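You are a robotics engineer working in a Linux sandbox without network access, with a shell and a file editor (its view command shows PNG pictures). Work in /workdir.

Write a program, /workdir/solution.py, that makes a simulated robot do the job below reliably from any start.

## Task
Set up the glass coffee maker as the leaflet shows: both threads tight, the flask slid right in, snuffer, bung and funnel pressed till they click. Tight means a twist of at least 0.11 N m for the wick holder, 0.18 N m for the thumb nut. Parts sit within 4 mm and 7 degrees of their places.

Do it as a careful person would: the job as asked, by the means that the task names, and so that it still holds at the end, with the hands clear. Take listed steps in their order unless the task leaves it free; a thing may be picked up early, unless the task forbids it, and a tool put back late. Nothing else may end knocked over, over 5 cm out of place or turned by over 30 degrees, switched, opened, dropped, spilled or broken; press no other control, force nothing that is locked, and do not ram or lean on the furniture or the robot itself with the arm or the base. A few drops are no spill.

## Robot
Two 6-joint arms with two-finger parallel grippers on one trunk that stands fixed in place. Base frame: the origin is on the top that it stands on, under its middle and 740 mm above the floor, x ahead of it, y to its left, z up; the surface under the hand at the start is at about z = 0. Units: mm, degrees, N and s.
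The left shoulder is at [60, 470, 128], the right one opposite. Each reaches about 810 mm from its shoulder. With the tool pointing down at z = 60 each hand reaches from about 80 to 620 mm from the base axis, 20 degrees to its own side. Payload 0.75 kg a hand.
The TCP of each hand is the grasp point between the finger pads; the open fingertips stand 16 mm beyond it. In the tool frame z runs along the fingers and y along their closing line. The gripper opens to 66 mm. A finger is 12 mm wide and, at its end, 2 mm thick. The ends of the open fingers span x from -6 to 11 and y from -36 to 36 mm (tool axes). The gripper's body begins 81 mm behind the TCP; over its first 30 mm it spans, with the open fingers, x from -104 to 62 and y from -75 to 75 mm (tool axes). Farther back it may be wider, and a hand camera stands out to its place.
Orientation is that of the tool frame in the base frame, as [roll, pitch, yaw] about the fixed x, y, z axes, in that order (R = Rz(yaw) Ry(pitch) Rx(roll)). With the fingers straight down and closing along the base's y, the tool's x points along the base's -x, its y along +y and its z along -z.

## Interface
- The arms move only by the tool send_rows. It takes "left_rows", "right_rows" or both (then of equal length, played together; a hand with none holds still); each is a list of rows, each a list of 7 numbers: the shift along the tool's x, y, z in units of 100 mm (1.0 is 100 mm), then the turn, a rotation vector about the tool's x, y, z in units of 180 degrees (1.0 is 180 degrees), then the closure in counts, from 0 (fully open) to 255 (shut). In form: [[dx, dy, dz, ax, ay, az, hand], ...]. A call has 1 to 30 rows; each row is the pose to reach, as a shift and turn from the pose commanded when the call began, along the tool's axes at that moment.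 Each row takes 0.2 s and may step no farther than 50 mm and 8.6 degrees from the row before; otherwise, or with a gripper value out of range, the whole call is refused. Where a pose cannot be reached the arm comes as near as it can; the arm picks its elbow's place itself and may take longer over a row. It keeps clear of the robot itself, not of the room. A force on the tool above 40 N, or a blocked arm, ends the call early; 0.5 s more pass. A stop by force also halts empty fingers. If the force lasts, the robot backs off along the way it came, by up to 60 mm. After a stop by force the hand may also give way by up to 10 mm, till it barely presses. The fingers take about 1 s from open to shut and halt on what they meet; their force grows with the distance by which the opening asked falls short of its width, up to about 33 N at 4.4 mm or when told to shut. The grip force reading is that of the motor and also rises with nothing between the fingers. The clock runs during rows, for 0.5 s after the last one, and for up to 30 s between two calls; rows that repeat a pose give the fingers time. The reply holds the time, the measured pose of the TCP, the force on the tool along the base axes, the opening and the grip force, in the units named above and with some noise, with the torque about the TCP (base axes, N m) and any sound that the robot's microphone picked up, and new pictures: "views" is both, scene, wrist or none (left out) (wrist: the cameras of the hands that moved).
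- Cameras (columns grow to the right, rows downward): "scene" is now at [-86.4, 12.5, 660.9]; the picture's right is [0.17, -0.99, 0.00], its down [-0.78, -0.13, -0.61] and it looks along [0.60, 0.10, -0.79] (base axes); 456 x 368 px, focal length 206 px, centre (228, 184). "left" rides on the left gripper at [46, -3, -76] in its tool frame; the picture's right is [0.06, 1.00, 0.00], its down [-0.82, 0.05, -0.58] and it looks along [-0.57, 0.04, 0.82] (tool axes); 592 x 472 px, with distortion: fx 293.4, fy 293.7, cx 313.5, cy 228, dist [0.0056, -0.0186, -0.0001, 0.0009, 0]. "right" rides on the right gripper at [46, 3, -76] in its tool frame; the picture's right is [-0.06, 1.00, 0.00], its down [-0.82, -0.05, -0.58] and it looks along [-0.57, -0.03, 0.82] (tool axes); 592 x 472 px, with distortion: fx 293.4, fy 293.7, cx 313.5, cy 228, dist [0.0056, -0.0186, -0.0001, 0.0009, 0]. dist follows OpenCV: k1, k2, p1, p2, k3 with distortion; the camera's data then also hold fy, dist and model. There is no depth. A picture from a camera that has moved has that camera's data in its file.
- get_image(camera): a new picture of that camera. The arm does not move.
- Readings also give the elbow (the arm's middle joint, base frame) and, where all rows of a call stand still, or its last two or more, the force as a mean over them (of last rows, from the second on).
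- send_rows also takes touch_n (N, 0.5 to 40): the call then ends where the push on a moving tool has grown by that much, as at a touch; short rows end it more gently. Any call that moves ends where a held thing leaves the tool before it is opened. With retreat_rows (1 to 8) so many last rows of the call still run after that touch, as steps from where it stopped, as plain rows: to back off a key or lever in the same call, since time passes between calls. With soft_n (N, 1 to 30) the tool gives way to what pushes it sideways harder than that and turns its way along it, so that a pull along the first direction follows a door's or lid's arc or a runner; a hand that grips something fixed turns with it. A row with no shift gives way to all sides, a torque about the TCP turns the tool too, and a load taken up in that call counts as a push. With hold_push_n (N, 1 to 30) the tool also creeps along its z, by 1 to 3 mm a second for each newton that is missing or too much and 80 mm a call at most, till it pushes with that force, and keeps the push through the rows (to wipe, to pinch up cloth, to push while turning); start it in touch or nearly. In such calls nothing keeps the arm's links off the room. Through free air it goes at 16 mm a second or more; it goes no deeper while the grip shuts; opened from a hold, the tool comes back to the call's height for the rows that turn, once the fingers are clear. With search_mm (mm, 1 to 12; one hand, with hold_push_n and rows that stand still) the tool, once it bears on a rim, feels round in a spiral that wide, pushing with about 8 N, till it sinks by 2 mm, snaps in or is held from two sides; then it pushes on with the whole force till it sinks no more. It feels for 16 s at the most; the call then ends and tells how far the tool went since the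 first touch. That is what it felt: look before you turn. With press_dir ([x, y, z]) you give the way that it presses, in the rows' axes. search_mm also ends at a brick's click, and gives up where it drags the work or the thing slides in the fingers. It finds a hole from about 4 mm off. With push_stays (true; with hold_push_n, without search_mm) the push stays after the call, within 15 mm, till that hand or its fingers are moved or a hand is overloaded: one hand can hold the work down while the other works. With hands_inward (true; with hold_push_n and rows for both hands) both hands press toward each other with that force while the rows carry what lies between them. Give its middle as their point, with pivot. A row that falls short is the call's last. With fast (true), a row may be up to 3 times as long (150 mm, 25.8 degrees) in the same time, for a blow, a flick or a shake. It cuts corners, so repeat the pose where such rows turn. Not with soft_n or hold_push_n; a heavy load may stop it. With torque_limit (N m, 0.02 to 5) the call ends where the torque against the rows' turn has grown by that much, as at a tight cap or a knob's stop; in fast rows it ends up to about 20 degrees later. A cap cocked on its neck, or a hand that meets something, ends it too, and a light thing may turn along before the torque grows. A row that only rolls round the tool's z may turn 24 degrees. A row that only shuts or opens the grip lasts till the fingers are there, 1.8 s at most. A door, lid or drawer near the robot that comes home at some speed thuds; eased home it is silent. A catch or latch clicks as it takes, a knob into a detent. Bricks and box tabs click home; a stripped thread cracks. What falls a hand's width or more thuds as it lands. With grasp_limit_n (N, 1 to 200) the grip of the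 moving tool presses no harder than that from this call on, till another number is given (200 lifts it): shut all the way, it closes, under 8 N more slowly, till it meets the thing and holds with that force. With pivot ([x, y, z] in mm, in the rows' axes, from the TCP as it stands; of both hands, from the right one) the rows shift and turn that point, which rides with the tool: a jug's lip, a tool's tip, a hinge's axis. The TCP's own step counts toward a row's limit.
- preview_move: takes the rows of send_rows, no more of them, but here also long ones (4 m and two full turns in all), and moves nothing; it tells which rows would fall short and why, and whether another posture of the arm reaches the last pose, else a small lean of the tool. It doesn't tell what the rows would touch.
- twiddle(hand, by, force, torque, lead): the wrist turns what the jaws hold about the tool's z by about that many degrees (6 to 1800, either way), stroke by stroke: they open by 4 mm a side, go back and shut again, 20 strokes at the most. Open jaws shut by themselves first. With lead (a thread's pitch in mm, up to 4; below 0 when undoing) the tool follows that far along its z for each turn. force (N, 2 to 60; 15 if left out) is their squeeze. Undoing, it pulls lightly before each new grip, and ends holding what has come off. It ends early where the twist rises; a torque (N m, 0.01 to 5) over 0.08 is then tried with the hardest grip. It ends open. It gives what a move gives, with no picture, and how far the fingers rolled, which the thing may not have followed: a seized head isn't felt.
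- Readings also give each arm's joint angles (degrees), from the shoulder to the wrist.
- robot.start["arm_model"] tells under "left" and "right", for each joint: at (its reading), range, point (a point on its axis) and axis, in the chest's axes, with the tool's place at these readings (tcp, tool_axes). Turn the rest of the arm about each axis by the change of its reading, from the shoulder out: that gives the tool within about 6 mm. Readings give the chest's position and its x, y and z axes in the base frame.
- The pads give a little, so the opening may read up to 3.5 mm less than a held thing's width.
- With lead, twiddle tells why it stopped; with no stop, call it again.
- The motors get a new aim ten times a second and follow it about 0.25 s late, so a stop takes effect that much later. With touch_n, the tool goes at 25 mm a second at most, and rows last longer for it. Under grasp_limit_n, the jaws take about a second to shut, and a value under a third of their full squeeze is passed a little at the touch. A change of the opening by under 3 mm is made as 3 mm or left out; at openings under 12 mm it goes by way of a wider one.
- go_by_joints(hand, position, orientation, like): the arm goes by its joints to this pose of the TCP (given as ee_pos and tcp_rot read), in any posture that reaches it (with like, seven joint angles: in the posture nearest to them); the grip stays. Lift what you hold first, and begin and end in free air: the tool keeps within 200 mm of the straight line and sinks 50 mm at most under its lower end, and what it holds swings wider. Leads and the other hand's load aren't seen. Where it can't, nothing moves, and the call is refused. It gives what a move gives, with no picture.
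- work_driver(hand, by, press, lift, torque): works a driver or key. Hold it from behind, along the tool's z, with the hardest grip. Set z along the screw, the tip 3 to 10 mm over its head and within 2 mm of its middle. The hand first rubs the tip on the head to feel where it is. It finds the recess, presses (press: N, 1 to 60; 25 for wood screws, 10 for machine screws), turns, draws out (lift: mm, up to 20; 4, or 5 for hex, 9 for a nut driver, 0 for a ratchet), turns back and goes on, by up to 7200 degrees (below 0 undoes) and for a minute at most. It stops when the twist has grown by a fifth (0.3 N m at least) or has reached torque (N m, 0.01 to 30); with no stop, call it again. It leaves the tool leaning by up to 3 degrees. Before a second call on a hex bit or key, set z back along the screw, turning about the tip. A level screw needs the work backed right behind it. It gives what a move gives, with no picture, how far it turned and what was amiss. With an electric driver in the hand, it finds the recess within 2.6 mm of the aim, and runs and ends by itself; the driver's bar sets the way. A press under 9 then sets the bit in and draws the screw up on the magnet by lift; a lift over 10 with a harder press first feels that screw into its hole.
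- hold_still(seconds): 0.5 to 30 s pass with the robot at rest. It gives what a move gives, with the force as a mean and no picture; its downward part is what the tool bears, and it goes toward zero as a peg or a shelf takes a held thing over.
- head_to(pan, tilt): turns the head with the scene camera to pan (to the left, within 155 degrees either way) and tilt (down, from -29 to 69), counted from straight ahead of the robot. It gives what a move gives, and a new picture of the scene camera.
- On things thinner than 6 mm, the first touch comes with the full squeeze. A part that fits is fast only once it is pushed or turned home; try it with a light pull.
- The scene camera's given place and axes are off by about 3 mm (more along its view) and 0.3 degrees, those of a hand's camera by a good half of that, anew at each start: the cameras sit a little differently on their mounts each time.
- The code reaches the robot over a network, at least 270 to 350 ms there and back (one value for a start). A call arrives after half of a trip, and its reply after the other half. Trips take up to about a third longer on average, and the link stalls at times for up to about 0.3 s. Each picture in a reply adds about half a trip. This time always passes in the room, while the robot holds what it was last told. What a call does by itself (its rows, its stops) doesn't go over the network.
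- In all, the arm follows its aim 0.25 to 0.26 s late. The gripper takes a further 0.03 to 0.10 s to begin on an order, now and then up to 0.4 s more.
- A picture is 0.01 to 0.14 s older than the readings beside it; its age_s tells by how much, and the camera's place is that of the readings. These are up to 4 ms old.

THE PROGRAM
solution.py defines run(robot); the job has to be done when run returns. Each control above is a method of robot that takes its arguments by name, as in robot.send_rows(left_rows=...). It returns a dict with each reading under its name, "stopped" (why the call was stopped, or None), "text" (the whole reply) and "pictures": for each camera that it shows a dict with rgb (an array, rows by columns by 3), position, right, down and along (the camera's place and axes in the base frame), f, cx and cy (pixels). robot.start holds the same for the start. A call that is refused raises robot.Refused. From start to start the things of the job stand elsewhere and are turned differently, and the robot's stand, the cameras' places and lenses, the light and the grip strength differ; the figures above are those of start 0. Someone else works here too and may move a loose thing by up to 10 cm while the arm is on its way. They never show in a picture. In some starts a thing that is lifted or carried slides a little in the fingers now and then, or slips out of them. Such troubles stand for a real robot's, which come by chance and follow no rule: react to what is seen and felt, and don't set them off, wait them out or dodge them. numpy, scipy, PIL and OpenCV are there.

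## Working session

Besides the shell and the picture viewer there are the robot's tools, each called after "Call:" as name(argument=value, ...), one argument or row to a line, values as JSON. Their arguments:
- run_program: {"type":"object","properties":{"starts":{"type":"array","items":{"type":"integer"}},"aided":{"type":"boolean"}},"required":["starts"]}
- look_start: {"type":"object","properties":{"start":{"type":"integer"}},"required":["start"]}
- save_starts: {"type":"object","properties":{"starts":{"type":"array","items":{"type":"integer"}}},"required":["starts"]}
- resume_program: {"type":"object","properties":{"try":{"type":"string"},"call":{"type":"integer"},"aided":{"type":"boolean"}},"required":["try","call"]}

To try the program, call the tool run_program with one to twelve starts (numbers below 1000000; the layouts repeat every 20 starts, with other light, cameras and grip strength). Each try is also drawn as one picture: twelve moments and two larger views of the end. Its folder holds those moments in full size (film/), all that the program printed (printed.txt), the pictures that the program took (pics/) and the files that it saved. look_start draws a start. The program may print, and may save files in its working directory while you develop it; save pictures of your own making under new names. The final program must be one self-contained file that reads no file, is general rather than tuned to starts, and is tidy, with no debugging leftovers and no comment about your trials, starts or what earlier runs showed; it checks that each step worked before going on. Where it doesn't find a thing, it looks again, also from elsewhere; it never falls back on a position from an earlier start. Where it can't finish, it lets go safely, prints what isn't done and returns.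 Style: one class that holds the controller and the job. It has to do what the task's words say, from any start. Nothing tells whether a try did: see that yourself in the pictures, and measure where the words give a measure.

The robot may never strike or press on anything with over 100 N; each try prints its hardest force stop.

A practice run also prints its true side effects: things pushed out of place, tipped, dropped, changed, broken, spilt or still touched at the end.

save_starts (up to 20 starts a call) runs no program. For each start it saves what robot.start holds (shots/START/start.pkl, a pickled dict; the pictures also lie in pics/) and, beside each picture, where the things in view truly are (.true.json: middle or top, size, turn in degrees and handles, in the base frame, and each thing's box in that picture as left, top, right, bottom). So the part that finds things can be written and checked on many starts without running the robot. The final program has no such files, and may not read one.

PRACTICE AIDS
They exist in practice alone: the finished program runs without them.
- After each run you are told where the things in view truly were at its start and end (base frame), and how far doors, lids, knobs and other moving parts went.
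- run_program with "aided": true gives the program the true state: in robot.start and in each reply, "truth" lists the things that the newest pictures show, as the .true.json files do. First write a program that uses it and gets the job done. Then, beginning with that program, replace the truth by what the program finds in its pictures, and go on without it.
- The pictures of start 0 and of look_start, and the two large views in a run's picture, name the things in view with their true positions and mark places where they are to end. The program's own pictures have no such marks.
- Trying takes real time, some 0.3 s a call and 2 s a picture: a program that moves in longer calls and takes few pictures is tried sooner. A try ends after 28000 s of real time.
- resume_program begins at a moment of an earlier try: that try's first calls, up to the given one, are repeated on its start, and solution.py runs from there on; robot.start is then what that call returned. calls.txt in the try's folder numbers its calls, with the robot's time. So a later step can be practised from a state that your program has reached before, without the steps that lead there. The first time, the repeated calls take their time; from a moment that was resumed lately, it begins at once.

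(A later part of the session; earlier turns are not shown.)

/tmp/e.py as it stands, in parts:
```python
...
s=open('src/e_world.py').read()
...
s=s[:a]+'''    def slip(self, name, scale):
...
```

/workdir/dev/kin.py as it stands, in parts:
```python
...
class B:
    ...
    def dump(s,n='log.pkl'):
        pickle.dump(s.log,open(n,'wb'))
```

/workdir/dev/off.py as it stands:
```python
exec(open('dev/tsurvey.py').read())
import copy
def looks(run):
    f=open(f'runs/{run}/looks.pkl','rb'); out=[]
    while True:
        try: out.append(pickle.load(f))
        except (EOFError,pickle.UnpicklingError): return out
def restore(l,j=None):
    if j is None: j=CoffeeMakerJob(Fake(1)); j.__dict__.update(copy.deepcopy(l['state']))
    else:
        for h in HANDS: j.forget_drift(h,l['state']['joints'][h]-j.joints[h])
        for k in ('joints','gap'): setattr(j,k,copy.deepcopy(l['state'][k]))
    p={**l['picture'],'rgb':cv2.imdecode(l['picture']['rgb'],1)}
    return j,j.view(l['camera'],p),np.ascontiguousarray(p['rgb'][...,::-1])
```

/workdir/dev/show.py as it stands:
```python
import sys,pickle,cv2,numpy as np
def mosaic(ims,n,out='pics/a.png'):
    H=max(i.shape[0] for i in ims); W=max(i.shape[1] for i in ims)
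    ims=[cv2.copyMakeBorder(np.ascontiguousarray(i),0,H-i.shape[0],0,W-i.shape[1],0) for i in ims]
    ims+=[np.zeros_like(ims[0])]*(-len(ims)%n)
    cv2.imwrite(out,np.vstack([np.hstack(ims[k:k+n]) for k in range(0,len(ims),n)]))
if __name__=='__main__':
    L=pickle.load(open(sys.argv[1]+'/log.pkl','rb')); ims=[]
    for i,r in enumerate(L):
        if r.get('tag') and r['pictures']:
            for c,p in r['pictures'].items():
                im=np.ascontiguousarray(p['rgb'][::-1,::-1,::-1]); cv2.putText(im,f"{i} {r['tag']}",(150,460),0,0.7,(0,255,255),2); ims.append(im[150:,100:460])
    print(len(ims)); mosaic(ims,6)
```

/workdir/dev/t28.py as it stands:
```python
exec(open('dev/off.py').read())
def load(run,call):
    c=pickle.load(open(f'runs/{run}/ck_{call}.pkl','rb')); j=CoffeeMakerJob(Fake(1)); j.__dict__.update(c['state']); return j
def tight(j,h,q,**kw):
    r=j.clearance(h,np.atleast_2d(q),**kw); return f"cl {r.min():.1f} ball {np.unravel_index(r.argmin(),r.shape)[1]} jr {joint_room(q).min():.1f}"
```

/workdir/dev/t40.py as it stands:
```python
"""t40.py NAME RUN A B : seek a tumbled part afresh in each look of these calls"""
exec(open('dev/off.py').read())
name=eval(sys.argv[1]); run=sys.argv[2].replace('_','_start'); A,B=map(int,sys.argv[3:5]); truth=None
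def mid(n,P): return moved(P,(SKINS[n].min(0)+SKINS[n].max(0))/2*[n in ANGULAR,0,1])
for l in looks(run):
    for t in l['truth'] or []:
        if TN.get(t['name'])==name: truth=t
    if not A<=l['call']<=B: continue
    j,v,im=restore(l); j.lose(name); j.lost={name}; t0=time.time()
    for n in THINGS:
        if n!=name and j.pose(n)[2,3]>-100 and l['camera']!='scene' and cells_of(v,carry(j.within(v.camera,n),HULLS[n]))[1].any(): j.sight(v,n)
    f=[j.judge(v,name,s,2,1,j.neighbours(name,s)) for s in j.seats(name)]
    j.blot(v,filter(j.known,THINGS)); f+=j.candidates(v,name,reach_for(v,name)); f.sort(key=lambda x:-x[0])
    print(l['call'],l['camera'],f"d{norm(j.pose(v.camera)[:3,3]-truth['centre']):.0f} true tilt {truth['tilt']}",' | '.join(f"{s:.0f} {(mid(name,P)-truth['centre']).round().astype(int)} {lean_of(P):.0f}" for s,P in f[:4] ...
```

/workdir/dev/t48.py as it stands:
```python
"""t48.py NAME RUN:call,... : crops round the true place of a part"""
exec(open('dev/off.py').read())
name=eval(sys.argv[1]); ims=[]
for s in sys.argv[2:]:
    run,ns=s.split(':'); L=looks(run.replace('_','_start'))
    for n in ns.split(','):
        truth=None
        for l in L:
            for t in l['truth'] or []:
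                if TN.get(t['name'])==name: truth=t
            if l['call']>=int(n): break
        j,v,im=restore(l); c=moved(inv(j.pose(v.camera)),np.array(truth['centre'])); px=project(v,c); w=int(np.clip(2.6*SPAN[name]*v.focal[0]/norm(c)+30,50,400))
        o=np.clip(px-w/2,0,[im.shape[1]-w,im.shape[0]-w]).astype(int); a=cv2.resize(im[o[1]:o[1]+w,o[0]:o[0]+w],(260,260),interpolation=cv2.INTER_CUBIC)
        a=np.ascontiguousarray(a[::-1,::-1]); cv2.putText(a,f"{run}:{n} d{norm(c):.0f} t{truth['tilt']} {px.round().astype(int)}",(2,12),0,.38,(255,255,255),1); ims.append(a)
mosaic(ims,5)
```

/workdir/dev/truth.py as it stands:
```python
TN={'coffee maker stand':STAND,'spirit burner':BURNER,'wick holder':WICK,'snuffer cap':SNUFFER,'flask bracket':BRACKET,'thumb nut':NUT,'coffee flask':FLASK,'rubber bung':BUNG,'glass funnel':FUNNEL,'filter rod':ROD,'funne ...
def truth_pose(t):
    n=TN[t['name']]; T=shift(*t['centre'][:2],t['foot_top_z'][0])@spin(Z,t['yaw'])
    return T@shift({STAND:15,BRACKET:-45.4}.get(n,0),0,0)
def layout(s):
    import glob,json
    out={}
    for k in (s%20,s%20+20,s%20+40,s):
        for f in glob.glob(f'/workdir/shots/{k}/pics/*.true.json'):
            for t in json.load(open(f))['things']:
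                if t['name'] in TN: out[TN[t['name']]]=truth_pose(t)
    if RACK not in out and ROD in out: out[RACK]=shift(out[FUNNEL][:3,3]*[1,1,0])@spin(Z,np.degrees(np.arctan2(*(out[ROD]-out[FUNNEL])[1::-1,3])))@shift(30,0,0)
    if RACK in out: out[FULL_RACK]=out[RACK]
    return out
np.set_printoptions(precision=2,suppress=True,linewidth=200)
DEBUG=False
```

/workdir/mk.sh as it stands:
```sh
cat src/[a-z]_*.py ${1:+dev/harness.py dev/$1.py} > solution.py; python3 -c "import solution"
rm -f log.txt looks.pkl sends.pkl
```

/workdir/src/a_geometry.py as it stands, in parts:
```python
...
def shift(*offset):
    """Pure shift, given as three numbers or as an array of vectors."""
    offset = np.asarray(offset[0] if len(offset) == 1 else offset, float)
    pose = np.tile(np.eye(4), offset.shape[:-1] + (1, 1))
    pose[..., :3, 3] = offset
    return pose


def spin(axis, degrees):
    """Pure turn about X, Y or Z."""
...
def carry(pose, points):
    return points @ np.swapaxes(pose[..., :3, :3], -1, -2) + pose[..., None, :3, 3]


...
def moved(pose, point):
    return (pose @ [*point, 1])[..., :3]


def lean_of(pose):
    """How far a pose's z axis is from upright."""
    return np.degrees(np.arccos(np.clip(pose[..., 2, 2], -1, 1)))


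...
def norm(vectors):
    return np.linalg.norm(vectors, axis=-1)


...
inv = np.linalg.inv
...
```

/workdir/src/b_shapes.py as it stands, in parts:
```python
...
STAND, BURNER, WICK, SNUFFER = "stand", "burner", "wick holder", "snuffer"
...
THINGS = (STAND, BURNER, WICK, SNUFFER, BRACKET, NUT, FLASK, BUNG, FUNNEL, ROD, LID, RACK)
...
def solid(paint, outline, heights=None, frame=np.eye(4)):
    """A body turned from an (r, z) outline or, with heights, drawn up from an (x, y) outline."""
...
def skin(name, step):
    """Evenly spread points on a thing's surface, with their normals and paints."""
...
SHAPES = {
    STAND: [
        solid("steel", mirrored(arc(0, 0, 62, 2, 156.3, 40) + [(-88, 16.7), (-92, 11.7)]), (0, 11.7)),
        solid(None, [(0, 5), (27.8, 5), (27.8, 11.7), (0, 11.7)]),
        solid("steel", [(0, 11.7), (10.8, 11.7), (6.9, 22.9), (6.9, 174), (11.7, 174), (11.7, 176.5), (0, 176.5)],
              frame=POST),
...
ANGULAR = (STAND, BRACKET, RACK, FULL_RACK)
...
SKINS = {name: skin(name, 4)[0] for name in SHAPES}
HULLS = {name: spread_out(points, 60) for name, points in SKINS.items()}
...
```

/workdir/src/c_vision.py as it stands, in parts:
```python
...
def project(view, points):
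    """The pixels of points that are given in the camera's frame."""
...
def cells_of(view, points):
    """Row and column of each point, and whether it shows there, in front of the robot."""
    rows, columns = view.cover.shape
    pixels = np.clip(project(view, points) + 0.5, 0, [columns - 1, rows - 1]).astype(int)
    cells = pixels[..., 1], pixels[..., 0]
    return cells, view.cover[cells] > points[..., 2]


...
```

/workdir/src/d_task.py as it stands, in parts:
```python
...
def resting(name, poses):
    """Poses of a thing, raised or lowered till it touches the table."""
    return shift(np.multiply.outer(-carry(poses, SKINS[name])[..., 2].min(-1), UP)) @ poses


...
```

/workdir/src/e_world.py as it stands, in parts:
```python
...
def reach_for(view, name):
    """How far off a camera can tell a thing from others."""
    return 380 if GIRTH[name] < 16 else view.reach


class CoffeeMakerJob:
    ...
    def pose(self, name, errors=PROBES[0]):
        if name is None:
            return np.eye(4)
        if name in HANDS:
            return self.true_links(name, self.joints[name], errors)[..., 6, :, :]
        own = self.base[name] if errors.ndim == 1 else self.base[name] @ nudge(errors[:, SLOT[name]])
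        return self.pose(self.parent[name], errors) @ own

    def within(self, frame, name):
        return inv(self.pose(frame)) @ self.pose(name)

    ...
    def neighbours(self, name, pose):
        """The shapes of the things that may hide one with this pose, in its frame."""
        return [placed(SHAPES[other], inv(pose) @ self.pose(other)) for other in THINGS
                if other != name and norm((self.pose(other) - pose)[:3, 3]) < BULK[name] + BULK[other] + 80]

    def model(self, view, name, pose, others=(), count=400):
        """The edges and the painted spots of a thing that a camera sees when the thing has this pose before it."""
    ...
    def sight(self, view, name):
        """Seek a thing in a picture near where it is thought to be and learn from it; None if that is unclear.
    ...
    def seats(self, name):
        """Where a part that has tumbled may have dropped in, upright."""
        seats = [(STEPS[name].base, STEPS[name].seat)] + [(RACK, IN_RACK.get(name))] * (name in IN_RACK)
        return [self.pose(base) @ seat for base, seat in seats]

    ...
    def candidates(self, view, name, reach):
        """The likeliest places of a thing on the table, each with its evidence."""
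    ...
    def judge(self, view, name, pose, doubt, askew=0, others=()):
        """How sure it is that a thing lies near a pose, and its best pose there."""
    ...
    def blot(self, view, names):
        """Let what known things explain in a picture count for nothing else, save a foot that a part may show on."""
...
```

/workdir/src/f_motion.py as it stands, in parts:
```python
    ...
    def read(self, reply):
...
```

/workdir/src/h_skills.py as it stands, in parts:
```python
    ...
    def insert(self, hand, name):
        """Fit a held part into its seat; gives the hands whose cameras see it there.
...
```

```bash
cd /workdir && cat dev/t42.py; python3 dev/t42.py 054_start33 36 BURNER; python3 dev/t42.py 054_start35 730 SNUFFER; python3 dev/t48.py BURNER 054_33:30,32,34,36; cp pics/a.png pics/b.png;  python3 dev/t48.py SNUFFER 054_35:722,724,727,729,733; python3 -c "
import cv2,numpy as np
a,b=cv2.imread('pics/a.png'),cv2.imread('pics/b.png'); w=max(a.shape[1],b.shape[1])
cv2.imwrite('pics/a.png',np.vstack([np.pad(x,((0,0),(0,w-x.shape[1]),(0,0))) for x in (a,b)]))"
```

```text
exec(open('dev/t28.py').read())
j=load(sys.argv[1],int(sys.argv[2])); name=eval(sys.argv[3]); j.daring=int(sys.argv[4]) if len(sys.argv)>4 else 0
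print({n:j.pose(n)[:3,3].round().tolist() for n in THINGS}); print(j.leaflet.round(2), j.table.round())
kinds=grasps_of(name,4 if j.daring else 15); tilts=np.concatenate([[k.tilt]*len(k.poses) for k in kinds]); poses=off_table(j.pose(name)@np.vstack([k.poses for k in kinds]))
for h in HANDS:
    p=j.pickings(h,name,poses); f=j.fittings(h,name,kinds); print(h,'here',chart(j.shoulder[h],j.pose(h)).round(),tight(j,h,j.joints[h]))
    for t in sorted(set(tilts)):
        m=np.flatnonzero(tilts==t); b=m[p[m].argmin()]
        if p[b]<np.inf or f[b]<np.inf: print('  tilt',t,'pick',p[b].round(),(p[m]<np.inf).sum(),'fit',f[b].round(),chart(j.shoulder[h],poses[b]).round(), tight(j,h,j.solve(h,backed(poses[b],70))))
{'stand': [151.0, 48.0, -0.0], 'burner': [175.0, 43.0, 36.0], 'wick holder': [360.0, -89.0, -0.0], 'snuffer': [345.0, -183.0, 0.0], 'bracket': [216.0, -340.0, 0.0], 'thumb nut': [-0.0, -0.0, -5000.0], 'flask': [187.0, 224.0, -0.0], 'bung': [282.0, 135.0, 0.0], 'funnel': [20.0, 234.0, 18.0], 'filter rod': [38.0, 312.0, 16.0], 'lid': [307.0, 336.0, 0.0], 'funnel holder': [27.0, 263.0, 0.0]}
[[  1.     0.06  -0.   -83.77]
 [  1.     0.06  -0.   -83.35]
 [  0.95   0.32  -0.   -13.72]
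 [  0.6    0.8    0.   157.  ]
 [  0.53   0.85   0.   180.13]
 [  0.51   0.86   0.   186.64]
 [  0.     1.     0.   360.  ]
 [ -1.     0.     0.   285.  ]
 [  0.    -1.     0.   245.  ]
 [  0.37  -0.93   0.   137.2 ]
 [  0.45  -0.89   0.   112.86]
 [  0.5   -0.87   0.   101.79]
 [  0.71  -0.71   0.    55.96]
 [  1.     0.    -0.   -80.  ]
 [  0.     0.     1.   280.  ]] [[  0.   1.   0. 615.]
 [ -1.   0.   0. 400.]
 [  0.  -1.   0. 615.]
 [  1.  -0.   0. 420.]]
left here [-10. 330. 282.  -0.   0.  20.] cl 128.2 ball 19 jr 17.1
  tilt -45 pick inf 0 fit 43.0 [-76. 441. -52.  76.   0. 135.] cl -95.0 ball 25 jr -11.9
  tilt -30 pick inf 0 fit 35.0 [-75. 441. -44.  75.   0. 150.] cl -124.3 ball 25 jr -21.7
  tilt -20 pick inf 0 fit 31.0 [-75. 442. -41.  75.   0. 160.] cl -138.8 ball 25 jr -27.1
  tilt -10 pick inf 0 fit 29.0 [-75. 442. -40.  75.   0. 170.] cl -148.6 ball 25 jr -30.9
  tilt 0 pick inf 0 fit 30.0 [-75. 442. -41.  75.   0. 180.] cl -153.5 ball 25 jr -32.4
  tilt 10 pick inf 0 fit 29.0 [ -75.  443.  -41.   75.    0. -170.] cl -149.2 ball 25 jr -31.7
  tilt 20 pick inf 0 fit 31.0 [ -75.  443.  -42.   75.    0. -160.] cl -139.9 ball 25 jr -29.4
  tilt 30 pick inf 0 fit 34.0 [ -74.  443.  -45.   74.    0. -150.] cl -125.9 ball 25 jr -26.3
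  tilt 40 pick inf 0 fit 39.0 [ -74.  444.  -50.   74.    0. -140.] cl -107.7 ball 25 jr -23.0
  tilt 45 pick inf 0 fit 42.0 [ -74.  444.  -54.   74.    0. -135.] cl -97.2 ball 25 jr -21.3
  tilt 50 pick inf 0 fit 45.0 [ -74.  444.  -58.   74.    0. -130.] cl -94.8 ball 31 jr -19.6
  tilt 55 pick inf 0 fit 49.0 [ -74.  444.  -62.   74.    0. -125.] cl -93.5 ball 31 jr -18.0
right here [ 30. 332. 282.   0.   0.  21.] cl 111.8 ball 8 jr 22.5
  tilt -45 pick inf 0 fit 43.0 [ 78. 524. -52. -78.   0. 135.] cl -95.0 ball 25 jr -7.5
  tilt -30 pick inf 0 fit 35.0 [ 78. 525. -44. -78.   0. 150.] cl -124.3 ball 25 jr -12.2
  tilt -20 pick inf 0 fit 31.0 [ 78. 525. -41. -78.   0. 160.] cl -138.8 ball 25 jr -15.1
  tilt -10 pick inf 0 fit 30.0 [ 77. 525. -40. -78.   0. 170.] cl -148.6 ball 25 jr -17.9
  tilt 0 pick inf 0 fit 57.0 [ 77. 526. -41. -77.   0. 180.] cl -153.5 ball 25 jr -20.7
  tilt 10 pick inf 0 fit 30.0 [  77.  526.  -41.  -77.    0. -170.] cl -149.2 ball 25 jr -22.7
  tilt 20 pick inf 0 fit 31.0 [  77.  526.  -42.  -77.    0. -160.] cl -139.9 ball 25 jr -25.2
  tilt 30 pick inf 0 fit 34.0 [  77.  527.  -45.  -77.    0. -150.] cl -125.9 ball 25 jr -30.4
  tilt 40 pick inf 0 fit 39.0 [  77.  527.  -50.  -77.    0. -140.] cl -105.4 ball 25 jr -31.5
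  tilt 45 pick inf 0 fit 42.0 [  77.  527.  -54.  -77.    0. -135.] cl -93.9 ball 25 jr -30.3
  tilt 50 pick inf 0 fit 45.0 [  77.  527.  -58.  -77.    0. -130.] cl -90.7 ball 31 jr -29.1
  tilt 55 pick inf 0 fit 49.0 [  77.  527.  -62.  -77.    0. -125.] cl -88.9 ball 31 jr -27.9
{'stand': [126.0, -77.0, -0.0], 'burner': [126.0, -76.0, 6.0], 'wick holder': [126.0, -76.0, 36.0], 'snuffer': [116.0, -82.0, 31.0], 'bracket': [117.0, -334.0, 0.0], 'thumb nut': [257.0, -441.0, -1.0], 'flask': [138.0, 60.0, -1.0], 'bung': [297.0, -22.0, 0.0], 'funnel': [56.0, 183.0, 18.0], 'filter rod': [41.0, 262.0, 14.0], 'lid': [252.0, 300.0, 0.0], 'funnel holder': [49.0, 213.0, -0.0]}
[[   0.57    0.82    0.     93.17]
 [   0.56    0.83    0.     94.88]
 [   0.55    0.83    0.     98.75]
 [   0.45    0.89    0.    146.4 ]
 [   0.      1.      0.    305.  ]
 [  -0.97    0.24    0.    396.84]
 [  -0.97    0.22    0.    393.39]
 [  -0.98    0.2     0.    389.48]
 [  -1.      0.      0.    360.  ]
 [   0.     -1.      0.    325.  ]
 [   0.32   -0.95    0.    209.22]
 [   0.36   -0.93    0.    191.64]
 [   0.37   -0.93    0.    187.34]
 [   0.39   -0.92    0.    180.04]
 [   0.95   -0.32   -0.    -73.8 ]
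 [   0.97   -0.24   -0.    -95.5 ]
 [   0.98   -0.22   -0.   -100.45]
 [   1.      0.     -0.    -75.  ]
 [   0.      0.      1.    280.  ]] [[  0.   1.   0. 565.]
 [ -1.   0.   0. 400.]
 [  0.  -1.   0. 675.]
 [  1.  -0.   0. 380.]]
left here [-85. 553.  51. 133.   0.  -2.] cl -14.3 ball 9 jr 0.5
  tilt -45 pick 27.0 2 fit 36.0 [-83. 552. -77. 110.   0. -50.] cl 45.9 ball 51 jr 25.3
  tilt -30 pick 20.0 4 fit 29.0 [-84. 553. -76. 110.   0. -35.] cl 42.9 ball 68 jr 20.6
  tilt -20 pick 20.0 4 fit 24.0 [-84. 553. -75. 111.   0. -25.] cl 31.9 ball 74 jr 16.8
  tilt -10 pick 20.0 3 fit 21.0 [-84. 554. -76. 126.   1. -15.] cl 26.6 ball 74 jr 15.7
  tilt 0 pick 34.0 4 fit 21.0 [-84. 554. -76. 126.   1.  -5.] cl 13.7 ball 75 jr 7.9
  tilt 10 pick 24.0 2 fit 21.0 [-84. 554. -76. -54.  -1.  15.] cl 29.2 ball 50 jr 15.8
  tilt 20 pick 23.0 4 fit 22.0 [-84. 553. -75. -69.  -0.  25.] cl 34.3 ball 50 jr 16.8
  tilt 30 pick 23.0 4 fit 25.0 [-84. 553. -76. -70.  -0.  35.] cl 44.3 ball 44 jr 20.6
  tilt 40 pick 25.0 4 fit 29.0 [-84. 553. -77. -70.  -0.  45.] cl 46.9 ball 75 jr 23.9
  tilt 45 pick 27.0 2 fit 32.0 [-83. 552. -77. -70.  -0.  50.] cl 45.8 ball 75 jr 25.3
  tilt 50 pick 28.0 2 fit 35.0 [-83. 552. -78. -70.  -0.  55.] cl 32.4 ball 43 jr 26.1
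  tilt 55 pick 30.0 2 fit 37.0 [-83. 552. -79. -70.  -0.  60.] cl 31.5 ball 43 jr 24.7
  tilt 60 pick inf 0 fit 40.0 [-85. 555. -78.  97.  -1.  55.] cl -54.3 ball 15 jr -4.3
right here [ 30. 331. 282.  -0.  -0.  20.] cl 128.3 ball 19 jr 19.2
  tilt -45 pick 23.0 4 fit 36.0 [ 82. 390. -76. 125.  -0. -40.] cl -2.1 ball 19 jr 34.7
  tilt -30 pick 20.0 5 fit 29.0 [ 81. 395. -76. -54.   0. -35.] cl -17.0 ball 18 jr 21.3
  tilt -20 pick 20.0 4 fit 24.0 [ 81. 394. -75. -54.   0. -25.] cl -35.4 ball 25 jr 29.7
  tilt -10 pick 20.0 4 fit 21.0 [ 81. 394. -76. -40.   1. -15.] cl -42.9 ball 25 jr 36.0
  tilt 0 pick 32.0 4 fit 20.0 [ 82. 393. -76. -40.   1.  -5.] cl -59.6 ball 25 jr 46.5
  tilt 10 pick 23.0 3 fit 20.0 [ 81. 394. -76. 140.  -1.  15.] cl -42.9 ball 25 jr 18.9
  tilt 20 pick 23.0 4 fit 22.0 [ 81. 394. -75. 126.  -0.  25.] cl -35.4 ball 25 jr 28.7
  tilt 30 pick 23.0 5 fit 25.0 [ 81. 395. -76. 126.  -0.  35.] cl -40.9 ball 28 jr 21.3
  tilt 40 pick 25.0 5 fit 29.0 [ 81. 396. -77. 126.  -0.  45.] cl -23.6 ball 27 jr 13.1
  tilt 45 pick 23.0 4 fit 32.0 [ 82. 390. -76. -55.   0.  40.] cl -33.9 ball 31 jr 34.7
  tilt 50 pick 22.0 4 fit 35.0 [ 82. 389. -77. -55.   0.  45.] cl -35.8 ball 31 jr 32.0
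  tilt 55 pick 24.0 4 fit 37.0 [ 82. 389. -78. -56.   0.  50.] cl -29.0 ball 31 jr 29.5
  tilt 60 pick 27.0 2 fit 40.0 [ 82. 389. -78. -56.   0.  55.] cl -14.5 ball 30 jr 27.3
```

View /workdir/pics/a.png

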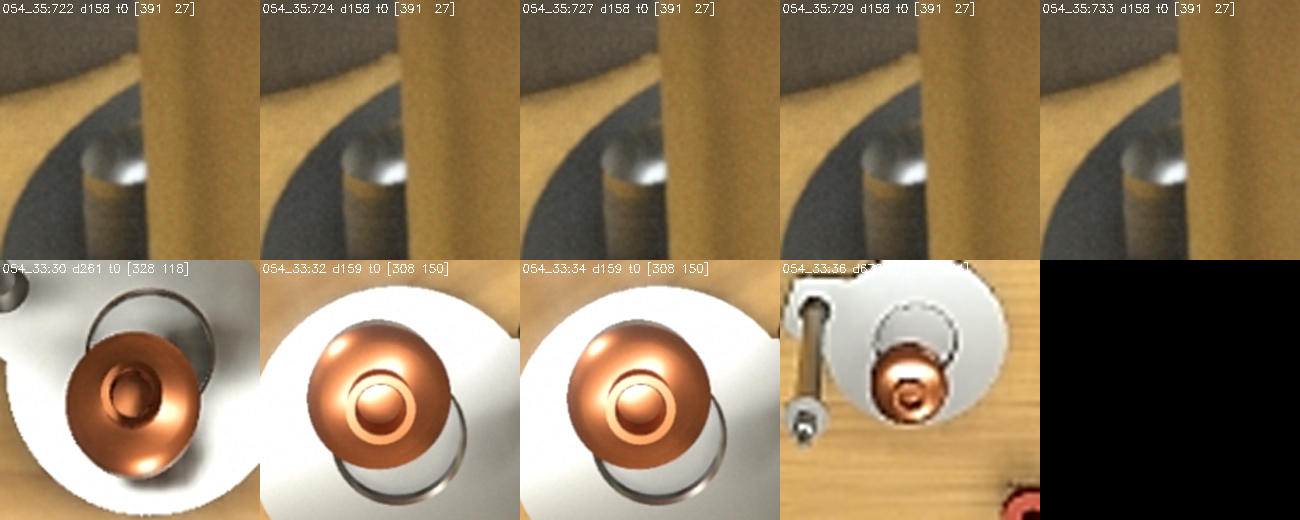

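```bash
cd /workdir && W=165 ./lg 054_start35 716 790 "misfit|stand|burner|wick|funnel|flask|bung|lid|thumb|bracket|filter" | grep -v "inch" | cut -c1-150 | head -50; python3 dev/t40.py BURNER 054_33 28 45
```

```text
716 LOOK 201 right <module>/install/insert
717 t1463 install/grip l n1 p[113.8 -84.2 68.8] F[ 0.1 -3.7 0. ] T[ 0.06 -0.02 0.03] g28.5
718 t1466 install/glide l n9 p[115.2 -83.5 103.4] F[ 0.7 -1.1 -0.6] T[ 0.05 -0.04 0.01] g28.5
719 LOOK 202 left <module>/install
 snuffer ok n58 fit0.46 ev2 chi4 d160 mv[ 0.5 -1.2 3.6 0.4 2.1 -0.1] err[23. 19.5 18.6] tilt 5.0/0
720 LOOK 203 right <module>/install
!!! the snuffer is not home ['step', 'install']
721 t1471 withdraw/press l n4 p[115.1 -83.7 103.8] F[-0.5 -0.9 0.5] T[ 0.06 -0.07 -0.02] g28.5
722 t1472 withdraw/grip l n1 p[114.9 -84. 103.9] F[ 0.8 -2.6 0.4] T[ 0.05 -0.02 0.01] g43.5
723 t1475 withdraw/glide l n9 p[117.7 -83.7 135.7] F[ 0.4 -2.7 0.2] T[ 0.04 -0.01 0.05] g43.5
724 t1477 withdraw/press r n4 p[ 134.3 -128.8 98. ] F[ 0.1 -1.6 0.9] T[-0.01 0.05 0.05] g65.6
725 t1479 withdraw/glide r n8 p[ 138.9 -143.2 125.2] F[1. 0.6 0.2] T[ 0. 0.01 -0.03] g65.6
=== install snuffer call 725 t1479 wall 1638 cpu 349
726 t1489 pick/go_over/park r n29 p[ 344.5 -302.6 409.1] F[0.1 1.1 0.4] T[-0.04 0. -0.03] g65.6
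 went right chart[ 30. 330. 280. 0. 0. 20.] cost 2 cpu 0.5
727 t1490 fetch/pick/go_over/grip l n1 p[117.6 -83.6 138. ] F[-0.8 6.9 -3.1] T[-0.03 0.02 -0.02] g28.5
!!! no clear way for the left arm ['step', 'install', 'fetch', 'pick', 'go_over', 'go_to_best', 'go_to_best']
728 t1492 withdraw/press l n4 p[117.5 -83.3 138.3] F[-0.8 6. -3.4] T[-0.04 0.04 -0.05] g28.5
729 t1493 withdraw/grip l n1 p[117.2 -83.9 138.1] F[-0.3 -6.6 2.7] T[ 0.09 -0.01 0.02] g43.5
730 t1496 withdraw/glide l n9 p[116.3 -76.3 178.8] F[ 0.1 7.2 -2.1] T[-0.02 -0.05 -0.05] g43.5
=== install snuffer call 730 t1496 wall 1647 cpu 352
731 t1500 fetch/pick/go_over/grip l n1 p[116.4 -77.8 177. ] F[ 0.2 -3.7 1.3] T[ 0.03 -0.03 0.01] g28.5
!!! no clear way for the left arm ['step', 'install', 'fetch', 'pick', 'go_over', 'go_to_best', 'go_to_best']
732 t1501 withdraw/press l n4 p[116.3 -80.1 169.6] F[ 1. -6.7 0.8] T[ 0.11 -0.03 -0.01] g28.5
733 t1503 withdraw/grip l n1 p[116. -80.1 169.6] F[ 0.2 0. -0.5] T[-0.03 -0.07 0.01] g43.5
734 t1506 withdraw/glide l n9 p[114.5 -68.4 199.9] F[ 0. 2.4 -0.4] T[-0.02 -0.04 -0.03] g43.5
=== install snuffer call 734 t1506 wall 1653 cpu 354
735 t1509 fetch/pick/go_over/grip l n1 p[114.9 -68.2 200.2] F[ 0.1 2.6 -0.1] T[-0.08 -0.09 -0.05] g28.5
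!!! no clear way for the left arm ['step', 'install', 'fetch', 'pick', 'go_over', 'go_to_best', 'go_to_best']
736 t1511 withdraw/press l n4 p[115.2 -68.7 198.8] F[-0.9 3. 0.5] T[-0.05 -0.04 -0.01] g28.5
737 t1512 withdraw/grip l n1 p[115.1 -68.1 200.4] F[-1.4 3.2 -0.1] T[-0.04 0. -0.05] g43.5
738 t1515 withdraw/glide l n9 p[113.3 -55.2 221. ] F[ 0.4 -5.8 -0.4] T[ 0.05 -0.01 -0.01] g43.5
=== install snuffer call 738 t1515 wall 1659 cpu 356
739 t1518 fetch/pick/go_over/grip l n1 p[113.8 -53.8 220.7] F[-0.5 2.5 -2.4] T[-0.08 0.02 -0.04] g28.5
!!! no clear way for the left arm ['step', 'install', 'fetch', 'pick', 'go_over', 'go_to_best', 'go_to_best']
740 t1520 withdraw/press l n4 p[114.5 -52.5 224.7] F[-0.9 4.8 -1.2] T[-0.06 0.05 -0.03] g28.5
741 t1522 withdraw/grip l n1 p[114.1 -51. 227.5] F[-0.8 3.7 -1.3] T[-0.02 -0.03 0.01] g43.5
742 t1524 withdraw/glide l n9 p[113.4 -35.4 254.7] F[ 0.7 -2.7 1.6] T[ 0.07 0.03 -0.03] g43.5
=== install snuffer call 742 t1524 wall 1666 cpu 358
743 t1528 fetch/pick/go_over/grip l n1 p[113.1 -36. 253.7] F[ 1.4 -3.3 1.9] T[ 0.03 -0.05 0.04] g28.5
!!! no clear way for the left arm ['step', 'install', 'fetch', 'pick', 'go_over', 'go_to_best', 'go_to_best']
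=== install snuffer call 743 t1528 wall 1671 cpu 361
!!! no clear way for the left arm ['step', 'install', 'fetch', 'pick', 'go_over', 'go_to_best', 'go_to_best']
=== retire left call 743 t1528 wall 1674 cpu 363
744 t1536 retire/park l n28 p[385.4 412. 408.2] F[1. 0.1 1.6] T[0.03 0.06 0. ] g28.5
 went left chart[-10. 330. 280. 0. 0. 20.] cost 0 cpu 0.0
=== retire right call 744 t1536 wall 1676 cpu 363
30 left d258 true tilt 0 40 [  1   2 -13] 180 | 38 [  1   2 -13] 179 | 38 [  1   2 -12] 180 | 33 [  1   2 -11] 177 3.5s
35 right d157 true tilt 0 34 [  1   2 -14] 179 | 28 [  1   3 -14] 177 | 24 [ -5   5 -12] 149 | 0 [-17   5  -7] 2 4.3s
37 scene d676 true tilt 0 29 [  0   2 -12] 180 | 27 [  1   2 -12] 180 | 25 [ 2  2 -2] 141 | 23 [ 2  3 -2] 142 1.7s
39 left d267 true tilt 0 39 [  0   3 -13] 180 | 39 [  0   3 -13] 180 | 38 [  0   3 -13] 179 | 30 [0 2 0] 0 4.5s
41 left d161 true tilt 0 31 [  0   2 -14] 180 | 29 [  0   2 -13] 180 | 27 [  0   2 -13] 179 | 24 [0 2 0] 1 3.5s
43 scene d677 true tilt 0 28 [  0   2 -12] 180 | 28 [ -1   2 -12] 180 | 25 [ 1  2 -2] 141 | 23 [ 1  3 -2] 140 1.4s
45 left d270 true tilt 0 36 [  0   2 -14] 180 | 31 [ 1  2 -1] 1 | 29 [ 1  2 -1] 1 | 23 [ 1  3 -6] 140 3.4s
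```

```bash
cd /workdir && python3 - <<'P'
import sys; sys.path.insert(0,'dev'); from ed import sub
sub('b_shapes','''[(6.3, 14), (6.3, 0), (9, 0), (9, 15.3), (5, 17.4), (0, 18), (0, 14)]),
              solid("dark", [(0, 1.2), (5.4, 1.2), (5.4, 14), (0, 14)])],''','''[(6.1, 14), (6.1, 0), (9, 0), (9, 15.3), (5, 17.4), (0, 18), (0, 14)]),
              solid("dark", [(0, 0.3), (5.9, 0.3), (5.9, 14), (0, 14)])],''')
P
sh mk.sh m1
cat > dev/t51.py <<'P'
"""t51.py RUNS : collect the candidates for tumbled parts in all seeking looks -> dev/cands.pkl"""
exec(open('dev/off.py').read())
import glob, multiprocessing as mp
def mid(n,P): return moved(P,(SKINS[n].min(0)+SKINS[n].max(0))/2*[n in ANGULAR,0,1])
def one(run):
    out=[]; truth={}; count={}
    for l in looks(run):
        now={TN.get(t['name']):t for t in l['truth'] or []}; truth.update(now); s=l['state']
        if l['camera']=='scene': continue
        for name in s['lost']&s['tumbled']:
            if name not in now or s['parent'][name]: continue
            key=(name,tuple(np.round(now[name]['centre'],-1)))
            j,v,im=restore(l); c=moved(inv(j.pose(v.camera)),np.array(now[name]['centre']))
            if norm(c)>reach_for(v,name) or not cells_of(v,c[None])[1][0]: continue
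            count[key]=count.get(key,0)+1
            if count[key]>3: continue
            for n in THINGS:
                if n!=name and j.pose(n)[2,3]>-100 and cells_of(v,carry(j.within(v.camera,n),HULLS[n]))[1].any(): j.sight(v,n)
            f=[j.judge(v,name,s,2,1,j.neighbours(name,s)) for s in j.seats(name)]
            j.blot(v,filter(j.known,THINGS)); f+=j.candidates(v,name,reach_for(v,name))
            rows=[(sc,len(j.model(v,name,inv(j.pose(v.camera))@P,count=2000).points),mid(name,P)-now[name]['centre'],lean_of(P),P) for sc,P in f if sc>5]
            out.append(dict(run=run,call=l['call'],name=name,d=norm(c),tilt=now[name]['tilt'],rows=rows,old=j.pose(name)))
    return out
runs=[os.path.basename(r) for a in sys.argv[1:] for r in sorted(glob.glob(f'runs/{a}_start*'))]
with mp.Pool(2) as p: res=sum(p.map(one,runs,1),[])
pickle.dump(res,open('dev/cands.pkl','wb')); print(len(res))
P
head -12 dev/tsurvey.py; (time OMP_NUM_THREADS=1 OPENBLAS_NUM_THREADS=1 timeout 570 python3 -c "import os; exec(open('dev/t51.py').read())" 053 054) 2>&1 | tail -5
```

```text
import sys,pickle,time,json,glob; sys.path.insert(0,'dev')
src=''.join(open(f'src/{f}.py').read() for f in sorted(f[4:-3] for f in glob.glob('src/[a-y]_*.py')))
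exec(src); exec(open('dev/truth.py').read())
from show import mosaic
class Fake:
    Refused=KeyError
    def __init__(s,k): s.start=pickle.load(open(f'shots/{k}/start.pkl','rb'))
def draw(j,v,im,k,names=None,col=(0,255,0),off=(0,0)):
    for n in names or [n for n in SHAPES if n in j.parent]:
        T=j.within(v.camera,n); m=j.model(v,n,T,count=900)
        for u in project(v,carry(T,m.points)): cv2.circle(im,tuple(((u+.5-off)*k).astype(int)),1,col,-1)
139

real	4m37.705s
user	8m23.645s
sys	0m18.711s
```

```bash
cd /workdir && cat > dev/t52.py <<'P'
import pickle,numpy as np
R=pickle.load(open('dev/cands.pkl','rb'))
def pick(r,a):
    rows=[x for x in r['rows'] if x[0]>13]
    return max(rows,key=lambda x:x[0]*x[1]**a) if rows else None
def good(r,x): return x is not None and np.linalg.norm(x[2][:2])<14 and abs(x[3]-r['tilt'])<25
for a in (0,.3,.5,.75,1,1.3):
    print(a,'good',sum(good(r,pick(r,a)) for r in R),'none',sum(pick(r,a) is None for r in R),'of',len(R),'| close',sum(good(r,pick(r,a)) for r in R if r['d']<230),'of',sum(r['d']<230 for r in R))
for r in R:
    g=[good(r,pick(r,a)) for a in (0,.5,1)]
    if not all(g):
        rows=sorted(r['rows'],key=lambda x:-x[0]); ok=[x for x in rows if good(r,x)][:1]; bad=[x for x in rows if not good(r,x)][:2]
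        f=lambda x:f"{x[0]:.0f} n{x[1]} {x[2].round().astype(int)} {x[3]:.0f}"
        print(r['run'][2:].replace('_start','_'),r['call'],r['name'][:5],f"d{r['d']:.0f} t{r['tilt']}",''.join('01'[int(x)] for x in g),'OK',*map(f,ok),'BAD',' | '.join(map(f,bad)))
P
python3 dev/t52.py
```

```text
0 good 117 none 11 of 139 | close 55 of 67
0.3 good 119 none 11 of 139 | close 57 of 67
0.5 good 123 none 11 of 139 | close 58 of 67
0.75 good 124 none 11 of 139 | close 58 of 67
1 good 125 none 11 of 139 | close 59 of 67
1.3 good 126 none 11 of 139 | close 60 of 67
3_21 310 thumb d141 t69 000 OK BAD 
3_23 280 thumb d293 t69 000 OK BAD 11 n51 [-90 259  13] 34 | 9 n66 [-90 259   9] 13
3_26 33 burne d275 t0 011 OK 25 n241 [ 4 -1  1] 1 BAD 34 n119 [ 4  0 -1] 149 | 34 n119 [ 4 -1 -1] 149
3_26 38 burne d173 t0 011 OK 26 n385 [5 0 0] 1 BAD 27 n194 [ 2  0 -7] 137 | 24 n196 [ 4 -3 -8] 137
3_26 167 snuff d304 t90 000 OK 12 n80 [ 5 -2  0] 90 BAD 
3_28 513 snuff d165 t180 011 OK 23 n171 [-4 -2  0] 180 BAD 23 n92 [-4 -3  1] 0
4_20 634 funne d348 t0 000 OK 13 n1334 [ 0  6 -2] 2 BAD 
4_20 718 filte d257 t0 000 OK BAD 
4_29 139 snuff d265 t90 000 OK BAD 
4_29 149 snuff d292 t90 000 OK 10 n87 [3 0 0] 90 BAD 18 n54 [3 2 0] 0
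4_29 178 snuff d142 t180 000 OK BAD 22 n114 [6 3 2] 0 | 9 n148 [8 3 0] 90
4_29 525 snuff d170 t180 000 OK 19 n182 [4 0 2] 180 BAD 39 n90 [4 0 1] 0
4_33 30 burne d261 t0 001 OK 28 n253 [1 2 0] 1 BAD 40 n128 [  1   2 -13] 180 | 38 n128 [  1   2 -13] 179
4_33 35 burne d159 t0 011 OK 25 n418 [1 2 0] 0 BAD 35 n214 [  1   2 -14] 180 | 32 n214 [  1   2 -14] 180
4_33 39 burne d267 t0 011 OK 29 n252 [0 2 0] 0 BAD 39 n132 [  0   3 -13] 180 | 38 n132 [  0   3 -13] 180
4_35 137 snuff d155 t90 000 OK BAD 
4_35 511 snuff d151 t180 001 OK 16 n176 [ 0  3 -1] 180 BAD 27 n104 [1 2 2] 0 | 10 n75 [-190   52    4] 20
4_37 78 wick  d157 t136 000 OK BAD 
4_37 111 wick  d146 t90 000 OK BAD 
4_38 350 snuff d281 t90 011 OK 14 n87 [ 8 -4  0] 90 BAD 16 n57 [3 0 0] 0
4_38 384 snuff d170 t90 000 OK BAD 
4_38 648 bung d158 t180 000 OK BAD 
```

```bash
cd /workdir && cat > dev/t53.py <<'P'
exec(open('dev/off.py').read())
R=pickle.load(open('dev/cands.pkl','rb')); ims=[]; cases=[]
for r in R:
    if r['name']==SNUFFER and r['tilt'] in(0,180) and r['d']<230:
        l=next(l for l in looks(r['run']) if l['call']==r['call']); j,v,im=restore(l)
        rows=[x for x in r['rows'] if norm(x[2][:2])<14 and abs(x[3]-90)>60]
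        if rows: cases.append((r,j,v,im,max(rows,key=lambda x:x[0])[4][:3,3]*[1,1,0]))
def run(label,shape,draw_=False):
    SHAPES[SNUFFER]=shape; skin.cache_clear(); out=[]
    for r,j,v,im,at in cases:
        s=[]
        for lean in (0,180):
            P=shift(at)@resting(SNUFFER,spin(Y,lean)); sc,P=j.judge(v,SNUFFER,P,2.5); T=inv(j.pose(v.camera))@P; m=j.model(v,SNUFFER,T,count=2000)
            s.append(sc*len(m.points)/100)
            if draw_ and lean==r['tilt']:
                px=project(v,carry(T,m.points)); o=(px.mean(0)-35).astype(int); a=cv2.resize(im[o[1]:o[1]+70,o[0]:o[0]+70],(280,280),interpolation=cv2.INTER_CUBIC)
                for u in px: cv2.circle(a,tuple(((u+.5-o)*4).astype(int)),1,(0,255,0),-1)
                ims.append(a)
        out.append(f"{r['tilt']}:{s[0]:.0f}/{s[1]:.0f}")
    print(label,*out)
O=lambda b:[(b, 14), (b, 0), (9, 0), (9, 15.3), (5, 17.4), (0, 18), (0, 14)]
run('now',SHAPES[SNUFFER],True)
run('noplug',[solid('steel',O(6.1))])
run('plug6.1',[solid('steel',O(6.1)),solid('dark',[(0,.3),(6.1,.3),(6.1,14),(0,14)])])
run('flat',[solid('steel',[(6.1,2),(6.1,0),(9,0),(9,15.3),(5,17.4),(0,18),(0,2)]),solid('dark',[(0,.3),(6,.3),(6,2),(0,2)])])
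run('flat6.4',[solid('steel',[(6.4,2),(6.4,0),(9,0),(9,15.3),(5,17.4),(0,18),(0,2)]),solid('dark',[(0,.3),(6.3,.3),(6.3,2),(0,2)])])
run('flat5.7',[solid('steel',[(5.7,2),(5.7,0),(9,0),(9,15.3),(5,17.4),(0,18),(0,2)]),solid('dark',[(0,.3),(5.6,.3),(5.6,2),(0,2)])])
mosaic(ims,4)
P
python3 dev/t53.py
```

```text
Traceback (most recent call last):
  File "/workdir/dev/t53.py", line 22, in <module>
    run('now',SHAPES[SNUFFER],True)
    ~~~^^^^^^^^^^^^^^^^^^^^^^^^^^^^
  File "/workdir/dev/t53.py", line 16, in run
    px=project(v,carry(T,m.points)); o=(px.mean(0)-35).astype(int); a=cv2.resize(im[o[1]:o[1]+70,o[0]:o[0]+70],(280,280),interpolation=cv2.INTER_CUBIC)
                                                                      ~~~~~~~~~~^^^^^^^^^^^^^^^^^^^^^^^^^^^^^^^^^^^^^^^^^^^^^^^^^^^^^^^^^^^^^^^^^^^^^^^
cv2.error: OpenCV(4.12.0) /io/opencv/modules/imgproc/src/resize.cpp:4208: error: (-215:Assertion failed) !ssize.empty() in function 'resize'
```

View /workdir/pics/a.png

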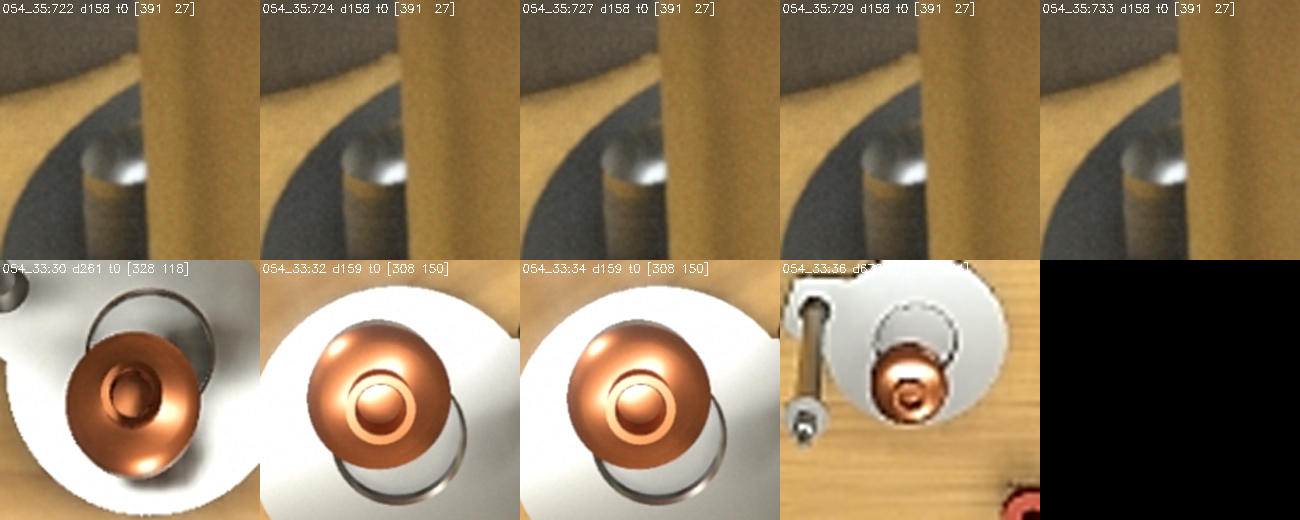

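```bash
cd /workdir && sed -i 's/o=(px.mean(0)-35).astype(int)/o=(px.mean(0)-35).clip(0,400).astype(int)/' dev/t53.py && python3 dev/t53.py
```

```text
now 180:19/49 180:29/54 180:22/39 0:43/11 0:35/19 0:26/0 180:36/56 180:36/35 180:18/35 180:31/36 180:23/43
noplug 180:19/18 180:29/45 180:22/17 0:43/19 0:35/37 0:26/0 180:36/37 180:36/56 180:18/23 180:31/26 180:23/42
plug6.1 180:19/51 180:29/59 180:22/41 0:43/18 0:35/20 0:26/0 180:36/54 180:36/48 180:18/38 180:31/37 180:23/44
flat 180:19/51 180:28/62 180:22/41 0:43/18 0:34/20 0:26/0 180:37/55 180:36/48 180:18/39 180:31/37 180:23/47
flat6.4 180:19/56 180:27/64 180:21/50 0:43/19 0:35/23 0:26/0 180:38/46 180:36/59 180:17/46 180:29/35 180:22/48
flat5.7 180:18/39 180:27/46 180:22/33 0:43/11 0:35/14 0:27/0 180:37/51 180:35/24 180:19/39 180:30/35 180:22/35
```

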